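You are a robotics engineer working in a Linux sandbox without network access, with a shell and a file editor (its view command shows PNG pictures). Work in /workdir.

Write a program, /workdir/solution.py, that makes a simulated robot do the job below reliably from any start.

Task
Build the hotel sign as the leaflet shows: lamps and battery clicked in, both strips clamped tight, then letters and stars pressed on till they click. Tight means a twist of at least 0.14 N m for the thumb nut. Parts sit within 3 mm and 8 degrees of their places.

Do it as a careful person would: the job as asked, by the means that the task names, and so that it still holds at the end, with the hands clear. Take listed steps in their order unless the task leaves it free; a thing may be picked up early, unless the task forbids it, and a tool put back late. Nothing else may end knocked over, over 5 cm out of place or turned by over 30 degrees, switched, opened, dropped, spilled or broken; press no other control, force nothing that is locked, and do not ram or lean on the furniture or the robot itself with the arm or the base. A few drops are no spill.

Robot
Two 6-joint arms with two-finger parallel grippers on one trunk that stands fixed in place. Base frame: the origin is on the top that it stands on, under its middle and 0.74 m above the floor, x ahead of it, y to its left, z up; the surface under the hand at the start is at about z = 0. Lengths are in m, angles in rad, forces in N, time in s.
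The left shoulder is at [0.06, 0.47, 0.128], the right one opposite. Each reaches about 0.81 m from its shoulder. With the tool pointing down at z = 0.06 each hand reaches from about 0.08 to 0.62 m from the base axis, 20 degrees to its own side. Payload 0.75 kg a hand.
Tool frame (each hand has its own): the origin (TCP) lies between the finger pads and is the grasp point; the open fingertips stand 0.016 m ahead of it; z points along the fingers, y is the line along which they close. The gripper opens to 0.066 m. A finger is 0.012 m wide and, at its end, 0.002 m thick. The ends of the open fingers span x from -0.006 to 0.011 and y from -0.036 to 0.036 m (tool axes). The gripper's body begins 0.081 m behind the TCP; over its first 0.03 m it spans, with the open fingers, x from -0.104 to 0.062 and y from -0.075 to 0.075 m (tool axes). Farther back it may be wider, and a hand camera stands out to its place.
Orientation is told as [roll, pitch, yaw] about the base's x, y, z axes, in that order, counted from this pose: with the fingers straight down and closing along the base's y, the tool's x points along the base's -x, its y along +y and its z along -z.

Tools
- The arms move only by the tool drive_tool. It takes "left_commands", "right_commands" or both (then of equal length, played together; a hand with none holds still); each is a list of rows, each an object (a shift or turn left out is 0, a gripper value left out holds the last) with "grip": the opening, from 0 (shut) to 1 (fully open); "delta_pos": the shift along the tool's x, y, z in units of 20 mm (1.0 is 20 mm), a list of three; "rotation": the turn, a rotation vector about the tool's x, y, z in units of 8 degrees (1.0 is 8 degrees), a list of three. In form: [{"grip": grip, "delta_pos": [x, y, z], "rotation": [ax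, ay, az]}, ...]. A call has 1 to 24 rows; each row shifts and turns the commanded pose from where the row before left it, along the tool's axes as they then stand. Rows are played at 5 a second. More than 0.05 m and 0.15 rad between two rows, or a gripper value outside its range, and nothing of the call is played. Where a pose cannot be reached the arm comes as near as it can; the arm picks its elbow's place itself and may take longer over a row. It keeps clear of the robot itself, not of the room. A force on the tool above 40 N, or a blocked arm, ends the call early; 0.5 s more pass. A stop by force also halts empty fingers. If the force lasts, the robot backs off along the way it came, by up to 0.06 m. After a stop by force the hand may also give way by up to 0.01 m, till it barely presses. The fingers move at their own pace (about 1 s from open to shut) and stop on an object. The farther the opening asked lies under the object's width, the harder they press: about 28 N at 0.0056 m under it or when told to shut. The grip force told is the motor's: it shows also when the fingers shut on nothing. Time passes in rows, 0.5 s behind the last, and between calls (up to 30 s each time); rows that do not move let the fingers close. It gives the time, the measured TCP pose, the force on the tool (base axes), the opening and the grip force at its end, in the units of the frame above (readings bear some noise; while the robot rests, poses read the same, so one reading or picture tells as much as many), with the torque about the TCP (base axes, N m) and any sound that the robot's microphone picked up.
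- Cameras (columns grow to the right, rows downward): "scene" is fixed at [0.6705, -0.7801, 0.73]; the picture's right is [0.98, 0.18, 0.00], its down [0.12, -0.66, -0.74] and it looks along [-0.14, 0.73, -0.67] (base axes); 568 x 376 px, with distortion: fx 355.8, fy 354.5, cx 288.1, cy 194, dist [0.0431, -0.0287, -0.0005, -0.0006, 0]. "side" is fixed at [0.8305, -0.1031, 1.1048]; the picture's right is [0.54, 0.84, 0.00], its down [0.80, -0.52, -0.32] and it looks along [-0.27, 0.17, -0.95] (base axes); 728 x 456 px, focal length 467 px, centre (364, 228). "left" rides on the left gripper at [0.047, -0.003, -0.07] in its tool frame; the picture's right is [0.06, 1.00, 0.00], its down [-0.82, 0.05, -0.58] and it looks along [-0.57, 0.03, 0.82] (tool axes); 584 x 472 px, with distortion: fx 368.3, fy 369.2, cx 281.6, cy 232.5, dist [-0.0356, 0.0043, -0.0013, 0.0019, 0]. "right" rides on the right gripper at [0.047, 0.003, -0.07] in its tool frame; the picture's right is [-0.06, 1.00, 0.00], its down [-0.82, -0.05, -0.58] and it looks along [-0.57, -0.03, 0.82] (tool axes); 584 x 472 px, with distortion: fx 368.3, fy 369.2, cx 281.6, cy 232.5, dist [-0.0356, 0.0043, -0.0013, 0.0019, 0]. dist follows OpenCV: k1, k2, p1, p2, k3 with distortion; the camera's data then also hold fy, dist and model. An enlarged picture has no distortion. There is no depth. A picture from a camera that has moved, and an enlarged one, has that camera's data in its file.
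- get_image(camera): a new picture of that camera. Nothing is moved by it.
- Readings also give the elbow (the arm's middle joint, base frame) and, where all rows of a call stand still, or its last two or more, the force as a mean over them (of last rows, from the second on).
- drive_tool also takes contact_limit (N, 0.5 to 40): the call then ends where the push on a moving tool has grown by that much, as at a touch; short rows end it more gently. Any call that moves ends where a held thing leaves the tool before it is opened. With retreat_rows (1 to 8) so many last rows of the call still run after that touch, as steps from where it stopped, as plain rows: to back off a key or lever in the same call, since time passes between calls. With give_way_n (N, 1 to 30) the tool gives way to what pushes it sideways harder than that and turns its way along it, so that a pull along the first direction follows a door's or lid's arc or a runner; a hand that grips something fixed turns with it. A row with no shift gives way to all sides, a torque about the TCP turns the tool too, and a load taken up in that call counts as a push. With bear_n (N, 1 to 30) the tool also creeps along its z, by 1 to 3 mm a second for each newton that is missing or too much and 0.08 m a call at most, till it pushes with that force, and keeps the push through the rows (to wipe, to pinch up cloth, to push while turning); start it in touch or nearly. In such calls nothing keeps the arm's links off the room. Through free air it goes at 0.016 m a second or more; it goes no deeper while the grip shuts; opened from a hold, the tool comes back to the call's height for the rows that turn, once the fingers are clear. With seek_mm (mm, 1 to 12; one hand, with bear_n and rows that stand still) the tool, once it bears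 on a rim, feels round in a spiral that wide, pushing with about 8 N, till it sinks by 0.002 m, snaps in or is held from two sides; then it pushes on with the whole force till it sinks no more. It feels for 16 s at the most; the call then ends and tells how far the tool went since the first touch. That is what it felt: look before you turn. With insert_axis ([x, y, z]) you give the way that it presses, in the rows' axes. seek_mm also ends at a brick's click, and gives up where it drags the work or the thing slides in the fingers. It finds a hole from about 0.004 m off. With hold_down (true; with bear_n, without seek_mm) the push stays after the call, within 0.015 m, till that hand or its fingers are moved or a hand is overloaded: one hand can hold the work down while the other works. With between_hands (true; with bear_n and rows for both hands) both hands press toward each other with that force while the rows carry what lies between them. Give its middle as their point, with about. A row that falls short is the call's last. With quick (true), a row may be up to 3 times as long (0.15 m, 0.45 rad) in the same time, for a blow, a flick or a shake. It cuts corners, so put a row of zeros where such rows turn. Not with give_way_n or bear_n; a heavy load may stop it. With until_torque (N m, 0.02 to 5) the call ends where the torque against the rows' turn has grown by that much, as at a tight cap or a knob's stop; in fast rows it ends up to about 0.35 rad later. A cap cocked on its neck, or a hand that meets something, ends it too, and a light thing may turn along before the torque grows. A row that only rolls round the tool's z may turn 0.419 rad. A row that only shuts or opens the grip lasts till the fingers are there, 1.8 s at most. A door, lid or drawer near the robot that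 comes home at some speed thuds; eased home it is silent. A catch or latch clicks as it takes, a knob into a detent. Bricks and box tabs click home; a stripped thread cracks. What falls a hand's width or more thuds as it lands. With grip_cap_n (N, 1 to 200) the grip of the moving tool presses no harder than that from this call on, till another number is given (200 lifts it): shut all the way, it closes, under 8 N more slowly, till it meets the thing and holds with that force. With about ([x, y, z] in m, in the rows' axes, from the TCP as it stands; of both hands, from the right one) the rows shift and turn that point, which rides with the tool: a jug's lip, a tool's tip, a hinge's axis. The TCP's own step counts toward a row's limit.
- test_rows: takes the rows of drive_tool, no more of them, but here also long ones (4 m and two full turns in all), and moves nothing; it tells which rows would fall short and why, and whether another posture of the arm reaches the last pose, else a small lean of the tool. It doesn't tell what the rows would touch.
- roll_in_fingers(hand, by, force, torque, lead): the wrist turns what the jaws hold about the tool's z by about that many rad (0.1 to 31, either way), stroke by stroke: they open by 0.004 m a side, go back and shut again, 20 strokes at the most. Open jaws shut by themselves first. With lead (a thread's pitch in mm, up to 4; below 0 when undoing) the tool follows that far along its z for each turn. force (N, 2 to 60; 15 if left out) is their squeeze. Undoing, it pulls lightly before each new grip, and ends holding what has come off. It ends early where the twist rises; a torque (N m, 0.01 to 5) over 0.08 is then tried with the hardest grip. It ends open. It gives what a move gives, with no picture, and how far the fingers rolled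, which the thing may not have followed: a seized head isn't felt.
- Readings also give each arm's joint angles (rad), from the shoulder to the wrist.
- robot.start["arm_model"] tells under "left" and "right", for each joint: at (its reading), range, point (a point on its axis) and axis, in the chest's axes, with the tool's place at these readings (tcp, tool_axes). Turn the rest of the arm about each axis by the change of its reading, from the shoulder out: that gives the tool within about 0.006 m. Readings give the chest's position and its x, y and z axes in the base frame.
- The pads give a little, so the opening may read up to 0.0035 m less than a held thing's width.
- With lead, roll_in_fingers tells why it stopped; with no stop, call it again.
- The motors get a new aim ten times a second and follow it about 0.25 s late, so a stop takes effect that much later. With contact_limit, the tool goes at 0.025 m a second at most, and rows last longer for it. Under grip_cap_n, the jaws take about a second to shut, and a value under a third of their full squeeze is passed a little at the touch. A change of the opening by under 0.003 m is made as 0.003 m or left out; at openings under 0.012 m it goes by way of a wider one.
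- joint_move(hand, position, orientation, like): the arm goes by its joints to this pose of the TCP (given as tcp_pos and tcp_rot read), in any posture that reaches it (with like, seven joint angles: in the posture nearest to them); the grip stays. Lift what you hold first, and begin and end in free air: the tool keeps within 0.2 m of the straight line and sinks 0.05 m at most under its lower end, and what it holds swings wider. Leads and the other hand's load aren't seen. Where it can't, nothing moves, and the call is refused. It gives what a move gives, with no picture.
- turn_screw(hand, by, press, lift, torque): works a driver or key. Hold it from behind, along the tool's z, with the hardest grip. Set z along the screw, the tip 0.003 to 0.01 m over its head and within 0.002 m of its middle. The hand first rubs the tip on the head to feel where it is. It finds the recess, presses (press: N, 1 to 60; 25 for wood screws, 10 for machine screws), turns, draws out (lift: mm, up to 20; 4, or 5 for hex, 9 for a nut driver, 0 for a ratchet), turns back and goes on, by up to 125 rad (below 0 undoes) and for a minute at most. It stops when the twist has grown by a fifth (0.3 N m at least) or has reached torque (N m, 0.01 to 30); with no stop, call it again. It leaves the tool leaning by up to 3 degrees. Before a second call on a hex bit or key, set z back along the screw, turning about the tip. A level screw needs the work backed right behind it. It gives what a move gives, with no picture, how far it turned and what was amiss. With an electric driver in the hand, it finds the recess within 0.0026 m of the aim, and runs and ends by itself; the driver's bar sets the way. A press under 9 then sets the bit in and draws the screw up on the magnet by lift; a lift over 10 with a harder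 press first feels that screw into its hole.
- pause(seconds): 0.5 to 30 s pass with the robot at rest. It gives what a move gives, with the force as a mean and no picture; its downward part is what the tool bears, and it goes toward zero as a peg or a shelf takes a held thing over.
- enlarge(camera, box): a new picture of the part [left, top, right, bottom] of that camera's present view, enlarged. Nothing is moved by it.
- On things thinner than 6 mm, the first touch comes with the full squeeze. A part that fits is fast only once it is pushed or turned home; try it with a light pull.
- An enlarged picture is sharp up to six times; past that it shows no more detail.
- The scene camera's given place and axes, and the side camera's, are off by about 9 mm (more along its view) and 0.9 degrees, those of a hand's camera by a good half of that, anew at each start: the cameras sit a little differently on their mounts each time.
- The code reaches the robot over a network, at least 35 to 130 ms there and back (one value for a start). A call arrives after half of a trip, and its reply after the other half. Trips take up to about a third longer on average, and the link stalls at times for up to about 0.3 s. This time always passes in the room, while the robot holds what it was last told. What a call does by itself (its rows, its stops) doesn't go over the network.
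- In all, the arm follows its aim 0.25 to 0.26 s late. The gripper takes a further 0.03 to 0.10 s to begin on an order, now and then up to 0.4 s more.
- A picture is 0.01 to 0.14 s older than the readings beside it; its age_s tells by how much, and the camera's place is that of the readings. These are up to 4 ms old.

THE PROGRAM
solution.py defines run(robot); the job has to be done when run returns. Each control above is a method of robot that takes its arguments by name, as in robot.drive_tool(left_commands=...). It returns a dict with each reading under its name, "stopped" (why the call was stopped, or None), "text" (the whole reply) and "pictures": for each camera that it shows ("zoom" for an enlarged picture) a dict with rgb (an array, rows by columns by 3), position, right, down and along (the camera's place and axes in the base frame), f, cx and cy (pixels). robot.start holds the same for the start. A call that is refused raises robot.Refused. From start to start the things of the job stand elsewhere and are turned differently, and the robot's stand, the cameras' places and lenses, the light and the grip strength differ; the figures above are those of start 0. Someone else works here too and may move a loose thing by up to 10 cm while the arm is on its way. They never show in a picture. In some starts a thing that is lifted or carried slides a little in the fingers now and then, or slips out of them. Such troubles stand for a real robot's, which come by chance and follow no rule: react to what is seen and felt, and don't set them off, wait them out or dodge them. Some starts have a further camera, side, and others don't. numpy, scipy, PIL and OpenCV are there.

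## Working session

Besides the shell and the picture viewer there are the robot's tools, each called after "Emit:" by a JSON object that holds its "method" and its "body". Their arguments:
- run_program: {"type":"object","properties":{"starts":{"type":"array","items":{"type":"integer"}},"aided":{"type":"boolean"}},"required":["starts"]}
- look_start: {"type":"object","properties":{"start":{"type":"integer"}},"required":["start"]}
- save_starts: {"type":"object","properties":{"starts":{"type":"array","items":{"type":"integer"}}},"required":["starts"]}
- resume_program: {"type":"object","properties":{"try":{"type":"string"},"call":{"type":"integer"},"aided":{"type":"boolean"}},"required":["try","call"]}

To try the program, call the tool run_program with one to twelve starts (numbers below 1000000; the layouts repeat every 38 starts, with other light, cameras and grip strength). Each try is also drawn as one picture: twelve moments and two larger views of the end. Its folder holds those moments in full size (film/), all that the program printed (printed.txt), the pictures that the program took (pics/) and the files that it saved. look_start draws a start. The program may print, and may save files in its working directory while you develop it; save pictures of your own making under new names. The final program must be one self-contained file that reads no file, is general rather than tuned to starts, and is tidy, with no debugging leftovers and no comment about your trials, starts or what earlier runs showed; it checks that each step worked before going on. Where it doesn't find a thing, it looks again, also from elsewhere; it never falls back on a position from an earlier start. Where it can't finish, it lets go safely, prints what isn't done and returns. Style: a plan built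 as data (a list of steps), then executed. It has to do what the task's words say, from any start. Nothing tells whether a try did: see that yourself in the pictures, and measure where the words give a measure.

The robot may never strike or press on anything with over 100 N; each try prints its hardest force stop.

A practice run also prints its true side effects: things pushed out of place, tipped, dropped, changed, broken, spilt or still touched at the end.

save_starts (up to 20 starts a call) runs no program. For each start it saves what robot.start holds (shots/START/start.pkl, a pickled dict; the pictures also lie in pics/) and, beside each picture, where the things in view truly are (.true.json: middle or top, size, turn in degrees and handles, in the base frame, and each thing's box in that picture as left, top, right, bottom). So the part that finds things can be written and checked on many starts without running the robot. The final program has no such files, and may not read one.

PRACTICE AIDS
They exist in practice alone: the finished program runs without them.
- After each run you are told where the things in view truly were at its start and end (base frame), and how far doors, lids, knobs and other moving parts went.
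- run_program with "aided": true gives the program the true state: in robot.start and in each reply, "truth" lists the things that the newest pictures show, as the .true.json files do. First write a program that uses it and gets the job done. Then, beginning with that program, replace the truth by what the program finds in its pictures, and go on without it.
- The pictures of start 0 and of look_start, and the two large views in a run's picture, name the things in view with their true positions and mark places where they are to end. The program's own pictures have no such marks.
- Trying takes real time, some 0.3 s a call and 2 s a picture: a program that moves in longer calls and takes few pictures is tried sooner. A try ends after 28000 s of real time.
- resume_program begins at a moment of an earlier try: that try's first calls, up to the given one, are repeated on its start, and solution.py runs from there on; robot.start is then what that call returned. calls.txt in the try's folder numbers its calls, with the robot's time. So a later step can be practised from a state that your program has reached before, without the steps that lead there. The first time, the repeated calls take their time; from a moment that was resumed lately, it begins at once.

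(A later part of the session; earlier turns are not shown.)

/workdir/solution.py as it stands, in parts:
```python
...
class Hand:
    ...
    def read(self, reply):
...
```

```bash
cd /workdir; cat src/j_run.py; cat src/g_scout.py
```

```text
# ---------------------------------------------------------------- the plan

Step = namedtuple("Step", "title skill arguments")


def make_plan():
    def places(kind, z, *xys):
        return [(kind, flat(x * MM, y * MM, z * MM)) for x, y in xys]

    lamps, battery = places("lamp", FLOOR, *LAMP_PLACES), places("battery", FLOOR, BATTERY_PLACE)
    strips = places("letter strip", RIM, (0, -ROW)) + places("star strip", RIM, (0, ROW))
    bars = places("bar", RIM + STRIP, (-END, 0), (END, 0))
    nuts = places("nut", RIM + STRIP + BAR, (-END, 0), (END, 0))
    letters = [job for letter, x in LETTER_X.items() for job in places(letter, RIM + STRIP, (x, -ROW))]
    stars = places("star", RIM + STRIP, *((x, ROW) for x in STAR_X))
    return [
        Step("look round", Builder.look_round, ()),
        Step("set the case within reach", Builder.bring, (lamps, battery + strips + bars + nuts, letters + stars)),
        *(Step("click in a lamp", Builder.click, job) for job in lamps),
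        Step("set the case within reach", Builder.bring, (battery + strips + bars + nuts, letters + stars)),
        *(Step("click in the battery", Builder.click, job) for job in battery),
        *(Step(f"lay on the {job[0]}", Builder.lay, job) for job in strips),
        *(Step("lay on a clamp bar", Builder.lay, job) for job in bars),
        *(step for job in nuts for step in (Step("put on a thumb nut", Builder.lay, job),
                                            Step("tighten that nut", Builder.tighten, job))),
        Step("set the case within reach", Builder.bring, (letters + stars,)),
        *(Step(f"press on the {job[0]}", Builder.click, job) for job in letters + stars),
        Step("take the hands away", Builder.clear, ()),
    ]


def perform(builder, step, tries=10):
    """Do a step, with a fresh look and a new try after each trouble; tells whether it got done.
    A fit or a search that breaks down counts as trouble, too."""
    trouble, shunned = None, []
    for _ in range(tries):
        try:
            if trouble:
                builder.recover()
            if isinstance(trouble, OutOfReach):
                shunned.append(builder.case.pose)
                builder.bring([step.arguments] * 3, shunned=shunned)
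            step.skill(builder, *step.arguments)
            return True
        except (Trouble, builder.robot.Refused, ArithmeticError, LookupError, ValueError, cv2.error) as error:
            trouble = error
            print(f"{step.title}: {error}")
    return False


def run(robot):
    builder, plan = Builder(robot), make_plan()
    for k, step in enumerate(plan):
        if not perform(builder, step):
            print("Not done:", "; ".join(s.title for s in plan[k:-1]))
            perform(builder, Step("let go", Builder.recover, ()), 2)
            perform(builder, plan[-1], 2)
            return
    print("The sign is built.")


# ---------------------------------------------------------------- getting about and looking round

class Trouble(Exception):
    """Something did not go as it should; the step may be tried again."""


class OutOfReach(Trouble):
    """The case has to stand elsewhere for this step."""


# Views of the case (distance, slant, turn), and of each side of the table (x, y, distance).
CASE_VIEWS = ((0.25, 30, 0.9), (0.22, 45, 0), (0.25, 30, -0.9), (0.3, 15, 1.6), (0.3, 15, -1.6))
LOOKOUTS = ((0.52, 0.30, 0.42), (0.60, 0.18, 0.30), (0.60, 0.40, 0.30), (0.53, 0.50, 0.33), (0.40, 0.38, 0.30),
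            (0.40, 0.14, 0.30))


class Scout:
    """Moves the hands through free air and keeps the picture of the world up to date."""

    def __init__(self, robot):
        self.robot, self.world = robot, World()
        self.hands = self.left, self.right = Hand(robot, "left"), Hand(robot, "right")
        self.calibration = Calibration(self.hands)
        self.expected, self.checked = dict(COUNT), False

    @property
    def case(self):
        return self.world.of("case")[0]

    def missing(self, *kinds):
        return {kind: self.expected[kind] - len(self.world.of(kind)) for kind in kinds or self.expected}

    # moving

    def headroom(self, hand, path):
        """The least room that a hand and its load have along a path of joint angles."""
        relief = self.world.relief(hand.load)
        q = np.vstack([np.linspace(a, b, 4 + int(14 * np.abs(b - a).max())) for a, b in zip(path, path[1:])])
        T = hand.fk(q + hand.error)
        over, beside = relief.gaps(hand, T, hand.width)
        room = np.minimum(over[2] - 0.012, beside - 0.006)
        if hand.load:
            P = apply(T @ hand.hold, hand.load.shape.point[::7])
            room = np.minimum(room, np.minimum(P[..., 2] - relief.height(P, 5), relief.from_leaflet(P)).min(-1) - 0.012)
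        return room.min() - min(room[0], room[-1], 0)

    def travel(self, hand, T):
        """Take a hand to T by its joints, raising the arm on the way as far as is needed."""
        for other in self.hands:
            if other is not hand:
                self.park(other)
        self.swing(hand, T)

    def swing(self, hand, T):
        self.rise(hand)
        start, goal, paths = hand.q, hand.joints_for(T), []
        for lift in (0, 0.08, 0.16, 0.3, 0.5):
            up = np.array([0, -lift, 0, 0, 0, 0])
            paths += [[start, goal]] if not lift else [[start, goal + up, goal], [start, start + up, goal],
                                                        [start, start + up, goal + up, goal]]
        for q in max(paths, key=lambda path: min(self.headroom(hand, path), -1e-4))[1:]:
            q, hand.parked = np.clip(q, LOW, HIGH), False
            stopped = hand.jump(q + hand.lag.mean(0))["stopped"]
            self.check_load(hand)
            if stopped and norm(hand.q - q) > 0.1:
                raise Trouble(f"the arm was stopped on its way: {stopped}")

    def check_load(self, hand):
        if hand.load and hand.width < hand.held - 3 * MM:
            raise Trouble(f"the {hand.load.kind} has slipped")

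    def rise(self, hand, height=CLEAR):
        start, way = hand.pose, height - hand.tip[2]
        if way > 0.008:
            hand.glide(above(start, min(way, 0.03)), above(start, way))

    def park(self, hand):
        if not hand.parked:
            self.swing(hand, tool_at((0.37, 0.45 * hand.side, 0.22), hand.side * -0.3))
            hand.parked = True

    # looking

    def viewpoint(self, hand, point, distance, slant=0.0, heading=None):
        """A pose from which the hand's camera has this point in its view."""
        yaw, lean, far = every(np.arange(24) * 15 * DEG, np.arange(-30, 41, 5) * DEG, (1, 1.2, 1.5, 1.9))
        T = tool_at((0, 0, 0), yaw, lean)
        camera = T @ hand.mount
        ray = camera[:, :3, :3] @ unit(np.array([0, -0.1, 1]))
        T = shifted(T, np.asarray(point) - (distance * far)[:, None] * ray - camera[:, :3, 3])
        cost = 3 * np.abs(np.arccos(-ray[:, 2]) - slant) + 4 * (far - 1) + 0.2 * np.abs(hand.ik(T) - hand.q).max(1)
        cost += 0.4 * self.world.relief().cost(hand, T, OPEN, 0.025) + 3 * (lean < -16 * DEG)
        cost += np.where(apply(T, TIP[None])[:, 0, 2] < CLEAR, np.inf, 0)
        if heading is not None:
            cost += 2 * np.abs(wrap(yaw - heading))
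        return T[cost.argmin()] if np.isfinite(cost.min()) else None

    def peek(self, hand, point, distance, slant=0.0, heading=None):
        """Go and take a picture of a point; a list with that picture, or an empty one."""
        T = self.viewpoint(hand, point, distance, slant, heading)
        if T is None:
            return []
        self.travel(hand, T)
        hand.spread()
        return [hand.look()]

    def see_case(self, hand, view, doubt=spread((3, 3, 0.5), (0.3, 0.3, 1)), moved=1.5, anew=True):
        """Find the case in a picture, anew if it isn't where it was, and learn from it. It may have
        been moved by about so many mm. A poor view will do if its place has just been checked."""
        case, least = self.case, 0.5 if anew and not self.checked else 0.38
        self.checked &= not anew
        for thing in self.world.things:
            if thing.kind in STRIPS and thing is not hand.load and beside(case.pose, thing.middle) < 0.05:
                view.hide(thing.hull(view))
        unsure = self.calibration.unsure(hand, case.pose)
        fit = view.track(case.shape, case.pose, doubt + unsure)
        if anew and fit.support < 0.62:
            starts = [case.pose] + [T for _, T in self.world.guesses(view, case.kind, case.shape)[:3]]
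            starts += [T @ flat(0, 0, 0, math.pi) for T in starts[1:]]
            wide = spread((8, 8, 1), (0.3, 0.3, 3)) + unsure
            fits = [view.track(case.shape, level(T, 0), wide) for T in starts]
            other = max(fits, key=lambda f: f.support * f.share ** 0.3)
            fit = other if other.support > max(fit.support + 0.08, 0.6) else fit
        if fit.support < least:
            return None
        seen = self.calibration.learn(hand, view, fit, moved)
        case.pose = level(seen, 0)
        return seen

    def calibrate(self, hand):
        heading = math.atan2(*(self.case.pose[:3, 3] - hand.shoulder)[1::-1])
        seen = 0
        for distance, slant, turn in CASE_VIEWS:
            if seen < 3:
                for view in self.peek(hand, self.case.pose[:3, 3], distance, slant * DEG, heading + turn * hand.side):
                    seen += self.see_case(hand, view, moved=0) is not None
        if seen < 2:
            raise Trouble(f"the {hand.name} hand's camera can't make out the case")

    def find_case(self):
        for hand in (self.right, self.left):
            for y in (-0.04, -0.16, 0.08):
                for view in self.peek(hand, (0.52, y, 0), 0.36, 20 * DEG):
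                    if self.world.find([view], {"case": 1}, spread((5, 5, 8), (4, 4, 0))):
                        return self.see_case(hand, view, spread(8, 3))
        raise Trouble("the case is nowhere to be seen")

    def find_leaflet(self, hand):
        """The arms pass close over the leaflet's corners, so its place has to be known well."""
        world = self.world
        rough = world.of("leaflet")
        middle = np.mean([apply(t.pose, (0, 0.06, 0)) for t in rough], 0)
        for shift in (0, 0.12, -0.12):
            views = self.peek(hand, middle + (0, shift, 0), 0.36, 15 * DEG)
            if world.find(views, {"leaflet": 1}, spread((10, 4, 4), 1.5)):
                world.things = [t for t in world.things if t not in rough]
                return

    def find_all(self, views, anywhere=False):
        world = self.world
        for view in views:
            for leaflet in world.of("leaflet"):
                view.hide(leaflet.hull(view))
        world.find(views, self.missing("board"), spread((3, 3, 1), 1))
        world.find(views, self.missing(*STRIPS), spread((3, 3, 8), 0), anywhere)
        world.mark_tray()
        world.find(views, {kind: n for kind, n in self.missing().items() if kind not in FURNITURE}, anywhere=anywhere)

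    def nearer(self, point):
        return min(self.hands, key=lambda hand: norm(point - hand.shoulder))

    def confirm(self, thing):
        """Look at a thing from near by; tells whether it is there."""
        distance = 0.15 + norm(thing.shape.high)
        return self.world.verify(self.peek(self.nearer(thing.middle), thing.middle, distance, 20 * DEG), thing)

    def seek(self, place, distance, slant, anywhere):
        """Look at a place for missing things. What is no longer seen there, or is seen anew, gets a closer look."""
        world = self.world
        for view in self.peek(self.nearer(place), place, distance, slant):
            for thing in world.doubtful(view) if anywhere else ():
                self.confirm(thing)
            known = list(world.things)
            self.find_all([view], anywhere)
            for thing in [t for t in world.things if t not in known]:
                self.confirm(thing)

    def hunt(self, kind, near, tries, anywhere):
        """Look for a missing thing from ever more places, beginning with those near a point."""
        places = [np.r_[near[:2], 0]] + list(stack(*every((0.3, 0.42, 0.54, 0.66), np.arange(-0.54, 0.55, 0.12)), 0))
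        for k, place in enumerate(sorted(places, key=lambda p: norm(p - places[0]))[:tries]):
            if self.missing(kind)[kind] > 0:
                self.seek(place, 0.25, 27 * DEG * (k % 2), anywhere)

    def home(self, kind):
        """The middle of the board on which a kind is handed out."""
        kin = [t.origin[:3, 3] for t in self.world.things if (t.kind in ON_TRAY) == (kind in ON_TRAY)]
        places = [t.pose[:3, 3] for t in self.world.of("board")] or [self.case.pose[:3, 3]]
        return max(places, key=lambda place: sum(norm(p - place) < 0.18 for p in kin))

    def survey(self):
        """Find everything. If the scene camera doesn't show the leaflet, the arms keep clear of the whole
        near side of the table till a hand's camera has found it."""
        world = self.world
        world.things.clear()
        if not world.find([View(self.robot.start["pictures"]["scene"])], {"leaflet": 1}, spread((12, 8, 8), 2)):
            world.things += [Thing("leaflet", leaning(x, y, 0)) for x in (0.29, 0.35) for y in (-0.17, 0.17)]
        self.find_case()
        views = []
        for hand in (self.right, self.left):
            self.calibrate(hand)
            if hand is self.right:
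                self.find_leaflet(hand)
            views += [view for x, y, distance in LOOKOUTS for view in self.peek(hand, (x, y * hand.side, 0), distance)]
        self.find_all(views)
        for kind in self.expected:
            if kind not in FURNITURE:
                self.hunt(kind, self.home(kind), 10, False)
```

```bash
cd /workdir; python3 - <<'E'
import ast,re,collections
src=open('solution.py').read()
t=ast.parse(src)
names=collections.Counter()
for n in ast.walk(t):
    if isinstance(n,ast.Name) and isinstance(n.ctx,ast.Load): names[n.id]+=1
    if isinstance(n,ast.Attribute) and isinstance(n.ctx,ast.Load): names[n.attr]+=1
for n in ast.walk(t):
    if isinstance(n,(ast.FunctionDef,ast.ClassDef)) and not names[n.name] and not n.name.startswith('__'): print('unused def',n.name)
    if isinstance(n,ast.Name) and isinstance(n.ctx,ast.Store) and not names[n.id] and n.id!='_': print('unused var',n.id,n.lineno)
    if isinstance(n,ast.Attribute) and isinstance(n.ctx,ast.Store) and not names[n.attr]: print('unused attr',n.attr,n.lineno)
    if isinstance(n,(ast.Import,ast.ImportFrom)):
        for a in n.names:
            if not names[(a.asname or a.name).split('.')[0]]: print('unused import',a.name)
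# per-function unused locals / params
for f in ast.walk(t):
    if isinstance(f,ast.FunctionDef):
        loads={n.id for n in ast.walk(f) if isinstance(n,ast.Name) and isinstance(n.ctx,ast.Load)}
        for n in ast.walk(f):
            if isinstance(n,ast.Name) and isinstance(n.ctx,ast.Store) and n.id not in loads and n.id!='_': print('local',f.name,n.id,n.lineno)
        for a in f.args.args:
            if a.arg not in loads and a.arg!='self': print('param',f.name,a.arg)
E
grep -n -i -E "open\(|imread|imwrite|pickle|np\.load|truth|debug|TODO|start [0-9]|trial|earlier run" solution.py; grep -n "print(" solution.py; wc solution.py; cp solution.py final_v20.py; rm -rf src_v20; cp -r src src_v20
```

```text
2342:            print(f"The {kind} is down on its seat, but no click was heard.")
2392:                print(f"The thumb nut is tight; the wrist read a twist of {torque:.2f} N m.")
2553:            print(f"{step.title}: {error}")
2561:            print("Not done:", "; ".join(s.title for s in plan[k:-1]))
2565:    print("The sign is built.")
  2565  17188 132263 solution.py
```

Emit:
{"method": "run_program", "body": {"starts": [99,100,102,103,107,109]}}

```text
start 99: the program ran to its end; ended at 1461 s after 1067 calls; force stops 0; side effects: none; picture: runs/043_start99/film.png
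truly, at the start (base frame, m): light box case middle [0.531, -0.078, 0.024], turned 16.0 degrees; letter strip middle [0.53, -0.443, 0.022], turned 180.0 degrees; star strip middle [0.53, -0.525, 0.022], turned 180.0 degrees; clamp bar middle [0.46, -0.379, 0.02], turned 90.0 degrees; clamp bar middle [0.428, -0.32, 0.019], turned -90.0 degrees; lamp module middle [0.389, 0.092, 0.013], turned -166.0 degrees; lamp module middle [0.375, 0.235, 0.011], turned -161.0 degrees; lamp module middle [0.443, 0.307, 0.013], turned 138.0 degrees; lamp module middle [0.517, 0.329, 0.011], turned -64.0 degrees; battery pack middle [0.569, -0.342, 0.014], turned 136.0 degrees; thumb nut middle [0.65, -0.38, 0.013], turned 90.0 degrees; thumb nut middle [0.664, -0.337, 0.013], turned -137.0 degrees; h-shaped letter middle [0.567, 0.195, 0.013], turned 90.0 degrees; o-shaped letter middle [0.642, 0.115, 0.013], turned 90.0 degrees; t-shaped letter middle [0.642, 0.275, 0.013], turned 90.0 degrees; e-shaped letter middle [0.535, 0.143, 0.013], turned 3.0 degrees
truly, at the end (base frame, m): light box case middle [0.397, -0.089, 0.024], turned 93.0 degrees; letter strip middle [0.433, -0.087, 0.028], turned 93.0 degrees; star strip middle [0.363, -0.091, 0.028], turned 93.0 degrees; clamp bar middle [0.405, -0.219, 0.031], turned 94.0 degrees; clamp bar middle [0.389, 0.042, 0.031], turned -86.0 degrees; lamp module middle [0.428, -0.011, 0.013], turned -86.0 degrees; lamp module middle [0.432, -0.086, 0.013], turned -87.0 degrees; lamp module middle [0.436, -0.162, 0.013], turned -87.0 degrees; lamp module middle [0.364, -0.121, 0.013], turned -86.0 degrees; battery pack middle [0.359, -0.029, 0.014], turned 93.0 degrees; thumb nut middle [0.405, -0.219, 0.042], turned 158.0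 degrees; thumb nut middle [0.39, 0.042, 0.042], turned -131.0 degrees; h-shaped letter middle [0.438, -0.179, 0.034], turned -87.0 degrees; o-shaped letter middle [0.435, -0.133, 0.034], turned -87.0 degrees; t-shaped letter middle [0.433, -0.087, 0.034], turned 93.0 degrees; e-shaped letter middle [0.43, -0.041, 0.034], turned 93.0 degrees
click in a lamp: the lamp isn't where it was
The thumb nut is tight; the wrist read a twist of 0.36 N m.
The thumb nut is tight; the wrist read a twist of 0.35 N m.
The sign is built.

start 100: the program ran to its end; ended at 1637 s after 1216 calls; force stops 1, the hardest at 40 N; side effects: none; picture: runs/043_start100/film.png
truly, at the start (base frame, m): light box case middle [0.556, -0.152, 0.024], turned 15.0 degrees; letter strip middle [0.53, -0.443, 0.022], turned 180.0 degrees; star strip middle [0.53, -0.525, 0.022], turned 180.0 degrees; clamp bar middle [0.46, -0.379, 0.02], turned 90.0 degrees; clamp bar middle [0.46, -0.327, 0.02], turned 90.0 degrees; lamp module middle [0.377, 0.144, 0.012], turned 73.0 degrees; lamp module middle [0.427, 0.329, 0.01], turned 169.0 degrees; lamp module middle [0.351, 0.314, 0.007], turned -36.0 degrees; lamp module middle [0.51, 0.311, 0.013], turned 120.0 degrees; battery pack middle [0.585, -0.355, 0.014], turned 90.0 degrees; thumb nut middle [0.65, -0.38, 0.013], turned 90.0 degrees; thumb nut middle [0.671, -0.34, 0.013], turned 8.0 degrees; h-shaped letter middle [0.567, 0.195, 0.013], turned 90.0 degrees; o-shaped letter middle [0.65, 0.104, 0.013], turned 150.0 degrees; t-shaped letter middle [0.642, 0.275, 0.013], turned 90.0 degrees; e-shaped letter middle [0.69, 0.327, 0.011], turned 88.0 degrees
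truly, at the end (base frame, m): light box case middle [0.414, -0.075, 0.024], turned 105.0 degrees; letter strip middle [0.448, -0.065, 0.028], turned 105.0 degrees; star strip middle [0.38, -0.083, 0.028], turned 105.0 degrees; clamp bar middle [0.447, -0.202, 0.031], turned 105.0 degrees; clamp bar middle [0.381, 0.052, 0.031], turned 105.0 degrees; lamp module middle [0.388, -0.113, 0.013], turned 105.0 degrees; lamp module middle [0.448, -0.066, 0.013], turned -75.0 degrees; lamp module middle [0.429, 0.008, 0.013], turned 105.0 degrees; lamp module middle [0.467, -0.139, 0.013], turned -75.0 degrees; battery pack middle [0.364, -0.024, 0.014], turned 105.0 degrees; thumb nut middle [0.447, -0.201, 0.042], turned -168.0 degrees; thumb nut middle [0.381, 0.052, 0.042], turned 56.0 degrees; h-shaped letter middle [0.472, -0.154, 0.034], turned -75.0 degrees; o-shaped letter middle [0.46, -0.11, 0.034], turned -75.0 degrees; t-shaped letter middle [0.448, -0.065, 0.034], turned 105.0 degrees; e-shaped letter middle [0.436, -0.021, 0.034], turned 105.0 degrees
click in a lamp: the lamp isn't where it was
The thumb nut is tight; the wrist read a twist of 0.39 N m.
The thumb nut is tight; the wrist read a twist of 0.41 N m.
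press on the T: the T hasn't come down on its seat
The sign is built.

start 102: the program ran to its end; ended at 1568 s after 1223 calls; force stops 0; side effects: none; picture: runs/043_start102/film.png
truly, at the start (base frame, m): light box case middle [0.517, -0.085, 0.024], turned 2.0 degrees; letter strip middle [0.53, -0.443, 0.022], turned 180.0 degrees; star strip middle [0.53, -0.525, 0.022], turned 180.0 degrees; clamp bar middle [0.46, -0.379, 0.02], turned 90.0 degrees; clamp bar middle [0.46, -0.327, 0.02], turned 90.0 degrees; lamp module middle [0.428, 0.128, 0.013], turned -62.0 degrees; lamp module middle [0.441, 0.303, 0.013], turned -103.0 degrees; lamp module middle [0.482, 0.327, 0.011], turned 97.0 degrees; lamp module middle [0.373, 0.242, 0.011], turned -74.0 degrees; battery pack middle [0.601, -0.371, 0.014], turned -95.0 degrees; thumb nut middle [0.542, -0.392, 0.013], turned -97.0 degrees; thumb nut middle [0.643, -0.362, 0.013], turned 173.0 degrees; h-shaped letter middle [0.576, 0.223, 0.013], turned 99.0 degrees; o-shaped letter middle [0.654, 0.1, 0.013], turned -142.0 degrees; t-shaped letter middle [0.652, 0.25, 0.013], turned -86.0 degrees; e-shaped letter middle [0.566, 0.166, 0.013], turned 60.0 degrees
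truly, at the end (base frame, m): light box case middle [0.413, -0.075, 0.024], turned 94.0 degrees; letter strip middle [0.448, -0.072, 0.028], turned 94.0 degrees; star strip middle [0.378, -0.077, 0.028], turned 94.0 degrees; clamp bar middle [0.423, -0.205, 0.031], turned 94.0 degrees; clamp bar middle [0.404, 0.056, 0.031], turned -86.0 degrees; lamp module middle [0.38, -0.107, 0.013], turned -86.0 degrees; lamp module middle [0.442, 0.004, 0.013], turned 94.0 degrees; lamp module middle [0.448, -0.072, 0.013], turned -86.0 degrees; lamp module middle [0.453, -0.148, 0.013], turned 94.0 degrees; battery pack middle [0.374, -0.015, 0.014], turned -86.0 degrees; thumb nut middle [0.423, -0.205, 0.042], turned -58.0 degrees; thumb nut middle [0.404, 0.056, 0.042], turned -4.0 degrees; h-shaped letter middle [0.455, -0.163, 0.034], turned 94.0 degrees; o-shaped letter middle [0.451, -0.118, 0.034], turned 94.0 degrees; t-shaped letter middle [0.448, -0.072, 0.034], turned 94.0 degrees; e-shaped letter middle [0.445, -0.026, 0.034], turned 95.0 degrees
The thumb nut is tight; the wrist read a twist of 0.33 N m.
put on a thumb nut: the nut isn't where it was
The thumb nut is tight; the wrist read a twist of 0.38 N m.
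press on the L: the L isn't where it was
press on the star: the star has slipped
press on the star: the star has slipped
The sign is built.

start 103: the program ran to its end; ended at 1683 s after 1204 calls; force stops 1, the hardest at 40 N; side effects: none; picture: runs/043_start103/film.png
truly, at the start (base frame, m): light box case middle [0.548, 0.084, 0.024], turned 175.0 degrees; letter strip middle [0.53, -0.293, 0.022], turned 180.0 degrees; star strip middle [0.53, -0.375, 0.022], turned 180.0 degrees; clamp bar middle [0.428, -0.224, 0.019], turned 88.0 degrees; clamp bar middle [0.46, -0.177, 0.02], turned 90.0 degrees; lamp module middle [0.539, 0.21, 0.011], turned -105.0 degrees; lamp module middle [0.445, 0.359, 0.013], turned 101.0 degrees; lamp module middle [0.392, 0.348, 0.013], turned -31.0 degrees; lamp module middle [0.348, 0.409, 0.007], turned -2.0 degrees; battery pack middle [0.565, -0.172, 0.014], turned 161.0 degrees; thumb nut middle [0.65, -0.23, 0.013], turned 90.0 degrees; thumb nut middle [0.65, -0.178, 0.013], turned 90.0 degrees; h-shaped letter middle [0.603, 0.355, 0.013], turned 38.0 degrees; o-shaped letter middle [0.67, 0.28, 0.013], turned 7.0 degrees; t-shaped letter middle [0.642, 0.425, 0.013], turned 90.0 degrees; e-shaped letter middle [0.538, 0.317, 0.013], turned -8.0 degrees
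truly, at the end (base frame, m): light box case middle [0.436, 0.054, 0.024], turned -81.0 degrees; letter strip middle [0.401, 0.048, 0.028], turned -81.0 degrees; star strip middle [0.471, 0.059, 0.028], turned -81.0 degrees; clamp bar middle [0.457, -0.075, 0.031], turned -81.0 degrees; clamp bar middle [0.417, 0.183, 0.031], turned -81.0 degrees; lamp module middle [0.466, 0.089, 0.013], turned 99.0 degrees; lamp module middle [0.402, 0.048, 0.013], turned 99.0 degrees; lamp module middle [0.39, 0.123, 0.013], turned -81.0 degrees; lamp module middle [0.414, -0.027, 0.013], turned 99.0 degrees; battery pack middle [0.48, -0.002, 0.014], turned 99.0 degrees; thumb nut middle [0.416, 0.183, 0.042], turned 120.0 degrees; thumb nut middle [0.457, -0.076, 0.042], turned 64.0 degrees; h-shaped letter middle [0.387, 0.139, 0.034], turned -81.0 degrees; o-shaped letter middle [0.394, 0.093, 0.034], turned -81.0 degrees; t-shaped letter middle [0.401, 0.048, 0.034], turned -81.0 degrees; e-shaped letter middle [0.409, 0.003, 0.034], turned -81.0 degrees
click in a lamp: the lamp isn't where it was
click in a lamp: the lamp has slipped
click in a lamp: the lamp has slipped
click in the battery: the case can't be made out
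The thumb nut is tight; the wrist read a twist of 0.42 N m.
The thumb nut is tight; the wrist read a twist of 0.40 N m.
The sign is built.

start 107: the program ran to its end; ended at 1259 s after 966 calls; force stops 0; side effects: none; picture: runs/043_start107/film.png
truly, at the start (base frame, m): light box case middle [0.53, -0.161, 0.024], turned -15.0 degrees; letter strip middle [0.53, -0.443, 0.022], turned 180.0 degrees; star strip middle [0.53, -0.525, 0.022], turned 180.0 degrees; clamp bar middle [0.444, -0.369, 0.02], turned -92.0 degrees; clamp bar middle [0.46, -0.327, 0.02], turned 90.0 degrees; lamp module middle [0.401, 0.142, 0.013], turned 17.0 degrees; lamp module middle [0.469, 0.29, 0.013], turned 126.0 degrees; lamp module middle [0.395, 0.306, 0.013], turned 101.0 degrees; lamp module middle [0.341, 0.253, 0.007], turned 162.0 degrees; battery pack middle [0.585, -0.355, 0.014], turned 90.0 degrees; thumb nut middle [0.674, -0.38, 0.013], turned 1.0 degrees; thumb nut middle [0.626, -0.375, 0.013], turned 115.0 degrees; h-shaped letter middle [0.563, 0.207, 0.013], turned -25.0 degrees; o-shaped letter middle [0.644, 0.062, 0.012], turned -16.0 degrees; t-shaped letter middle [0.646, 0.3, 0.013], turned 36.0 degrees; e-shaped letter middle [0.547, 0.117, 0.013], turned -18.0 degrees
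truly, at the end (base frame, m): light box case middle [0.374, -0.092, 0.024], turned -82.0 degrees; letter strip middle [0.339, -0.097, 0.028], turned -82.0 degrees; star strip middle [0.409, -0.087, 0.028], turned -82.0 degrees; clamp bar middle [0.355, 0.038, 0.031], turned -81.0 degrees; clamp bar middle [0.392, -0.222, 0.031], turned -82.0 degrees; lamp module middle [0.35, -0.172, 0.013], turned -82.0 degrees; lamp module middle [0.328, -0.021, 0.013], turned -82.0 degrees; lamp module middle [0.404, -0.057, 0.013], turned -81.0 degrees; lamp module middle [0.339, -0.097, 0.013], turned -81.0 degrees; battery pack middle [0.417, -0.148, 0.014], turned -81.0 degrees; thumb nut middle [0.393, -0.221, 0.042], turned -94.0 degrees; thumb nut middle [0.355, 0.038, 0.042], turned -147.0 degrees; h-shaped letter middle [0.326, -0.006, 0.034], turned 98.0 degrees; o-shaped letter middle [0.333, -0.052, 0.034], turned -82.0 degrees; t-shaped letter middle [0.339, -0.097, 0.034], turned -82.0 degrees; e-shaped letter middle [0.346, -0.143, 0.034], turned -82.0 degrees
click in a lamp: the lamp isn't where it was
The thumb nut is tight; the wrist read a twist of 0.40 N m.
The thumb nut is tight; the wrist read a twist of 0.43 N m.
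The sign is built.

start 109: the program ran to its end; ended at 1605 s after 1335 calls; force stops 0; side effects: none; picture: runs/043_start109/film.png
truly, at the start (base frame, m): light box case middle [0.537, -0.093, 0.024], turned -15.0 degrees; letter strip middle [0.53, -0.443, 0.022], turned 180.0 degrees; star strip middle [0.53, -0.525, 0.022], turned 180.0 degrees; clamp bar middle [0.46, -0.379, 0.02], turned 90.0 degrees; clamp bar middle [0.429, -0.343, 0.019], turned 90.0 degrees; lamp module middle [0.454, 0.172, 0.013], turned -128.0 degrees; lamp module middle [0.342, 0.247, 0.007], turned 97.0 degrees; lamp module middle [0.397, 0.236, 0.013], turned -105.0 degrees; lamp module middle [0.348, 0.326, 0.007], turned -54.0 degrees; battery pack middle [0.56, -0.331, 0.014], turned 126.0 degrees; thumb nut middle [0.631, -0.388, 0.013], turned 135.0 degrees; thumb nut middle [0.65, -0.328, 0.013], turned 90.0 degrees; h-shaped letter middle [0.567, 0.195, 0.013], turned 90.0 degrees; o-shaped letter middle [0.643, 0.061, 0.011], turned -130.0 degrees; t-shaped letter middle [0.601, 0.298, 0.013], turned -158.0 degrees; e-shaped letter middle [0.419, 0.061, 0.011], turned 5.0 degrees
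truly, at the end (base frame, m): light box case middle [0.506, -0.123, 0.024], turned -92.0 degrees; letter strip middle [0.47, -0.122, 0.028], turned -92.0 degrees; star strip middle [0.54, -0.125, 0.028], turned -92.0 degrees; clamp bar middle [0.5, -0.254, 0.031], turned 88.0 degrees; clamp bar middle [0.511, 0.007, 0.031], turned -92.0 degrees; lamp module middle [0.467, -0.198, 0.013], turned -92.0 degrees; lamp module middle [0.47, -0.122, 0.013], turned -92.0 degrees; lamp module middle [0.473, -0.046, 0.013], turned 88.0 degrees; lamp module middle [0.541, -0.094, 0.013], turned 88.0 degrees; battery pack middle [0.538, -0.186, 0.014], turned -92.0 degrees; thumb nut middle [0.511, 0.008, 0.042], turned -147.0 degrees; thumb nut middle [0.5, -0.254, 0.042], turned -15.0 degrees; h-shaped letter middle [0.474, -0.03, 0.034], turned 88.0 degrees; o-shaped letter middle [0.472, -0.076, 0.034], turned -92.0 degrees; t-shaped letter middle [0.47, -0.122, 0.034], turned -92.0 degrees; e-shaped letter middle [0.468, -0.168, 0.034], turned -92.0 degrees
tighten that nut: no hand can turn the nut where it is
The thumb nut is tight; the wrist read a twist of 0.37 N m.
put on a thumb nut: the nut isn't where it was
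tighten that nut: no hand can turn the nut where it is
The thumb nut is tight; the wrist read a twist of 0.44 N m.
The sign is built.
```

```bash
cd /workdir; export PYTHONPATH=$PYTHONPATH:.:tmp; python3 tmp/ends.py runs/043_start*; cat tmp/ends.py
```

```text
import cv2,glob,sys,numpy as np
ims=[]
for d in sys.argv[1:]:
    fs=sorted(glob.glob(d+'/pics/*.png'),key=lambda f:int(f.split('/')[-1].split('_')[0]))
    a=cv2.imread(fs[-1]); f=cv2.imread(sorted(glob.glob(d+'/film/*.png'))[-1])
    r=((f[...,2].astype(int)-f[...,1])>90)&(f[...,1]<80); r[:f.shape[0]//3]=0
    n,l,st,c=cv2.connectedComponentsWithStats(cv2.dilate(r.astype(np.uint8),np.ones((7,7)))); k=1+st[1:,4].argmax(); x,y=c[k].astype(int)
    f=cv2.copyMakeBorder(f,80,80,80,80,0)[y+20:y+140,x:x+160]; f=cv2.resize(f,(480,360),interpolation=cv2.INTER_CUBIC)
    im=np.hstack([f,cv2.resize(a,(445,360))]); cv2.putText(im,d[5:],(5,20),0,0.7,(0,255,255),2); ims.append(im)
ims+=[0*ims[0]]*(len(ims)%2)
cv2.imwrite('tmp/o.png',np.vstack([np.hstack(ims[i:i+2]) for i in range(0,len(ims),2)]))
```

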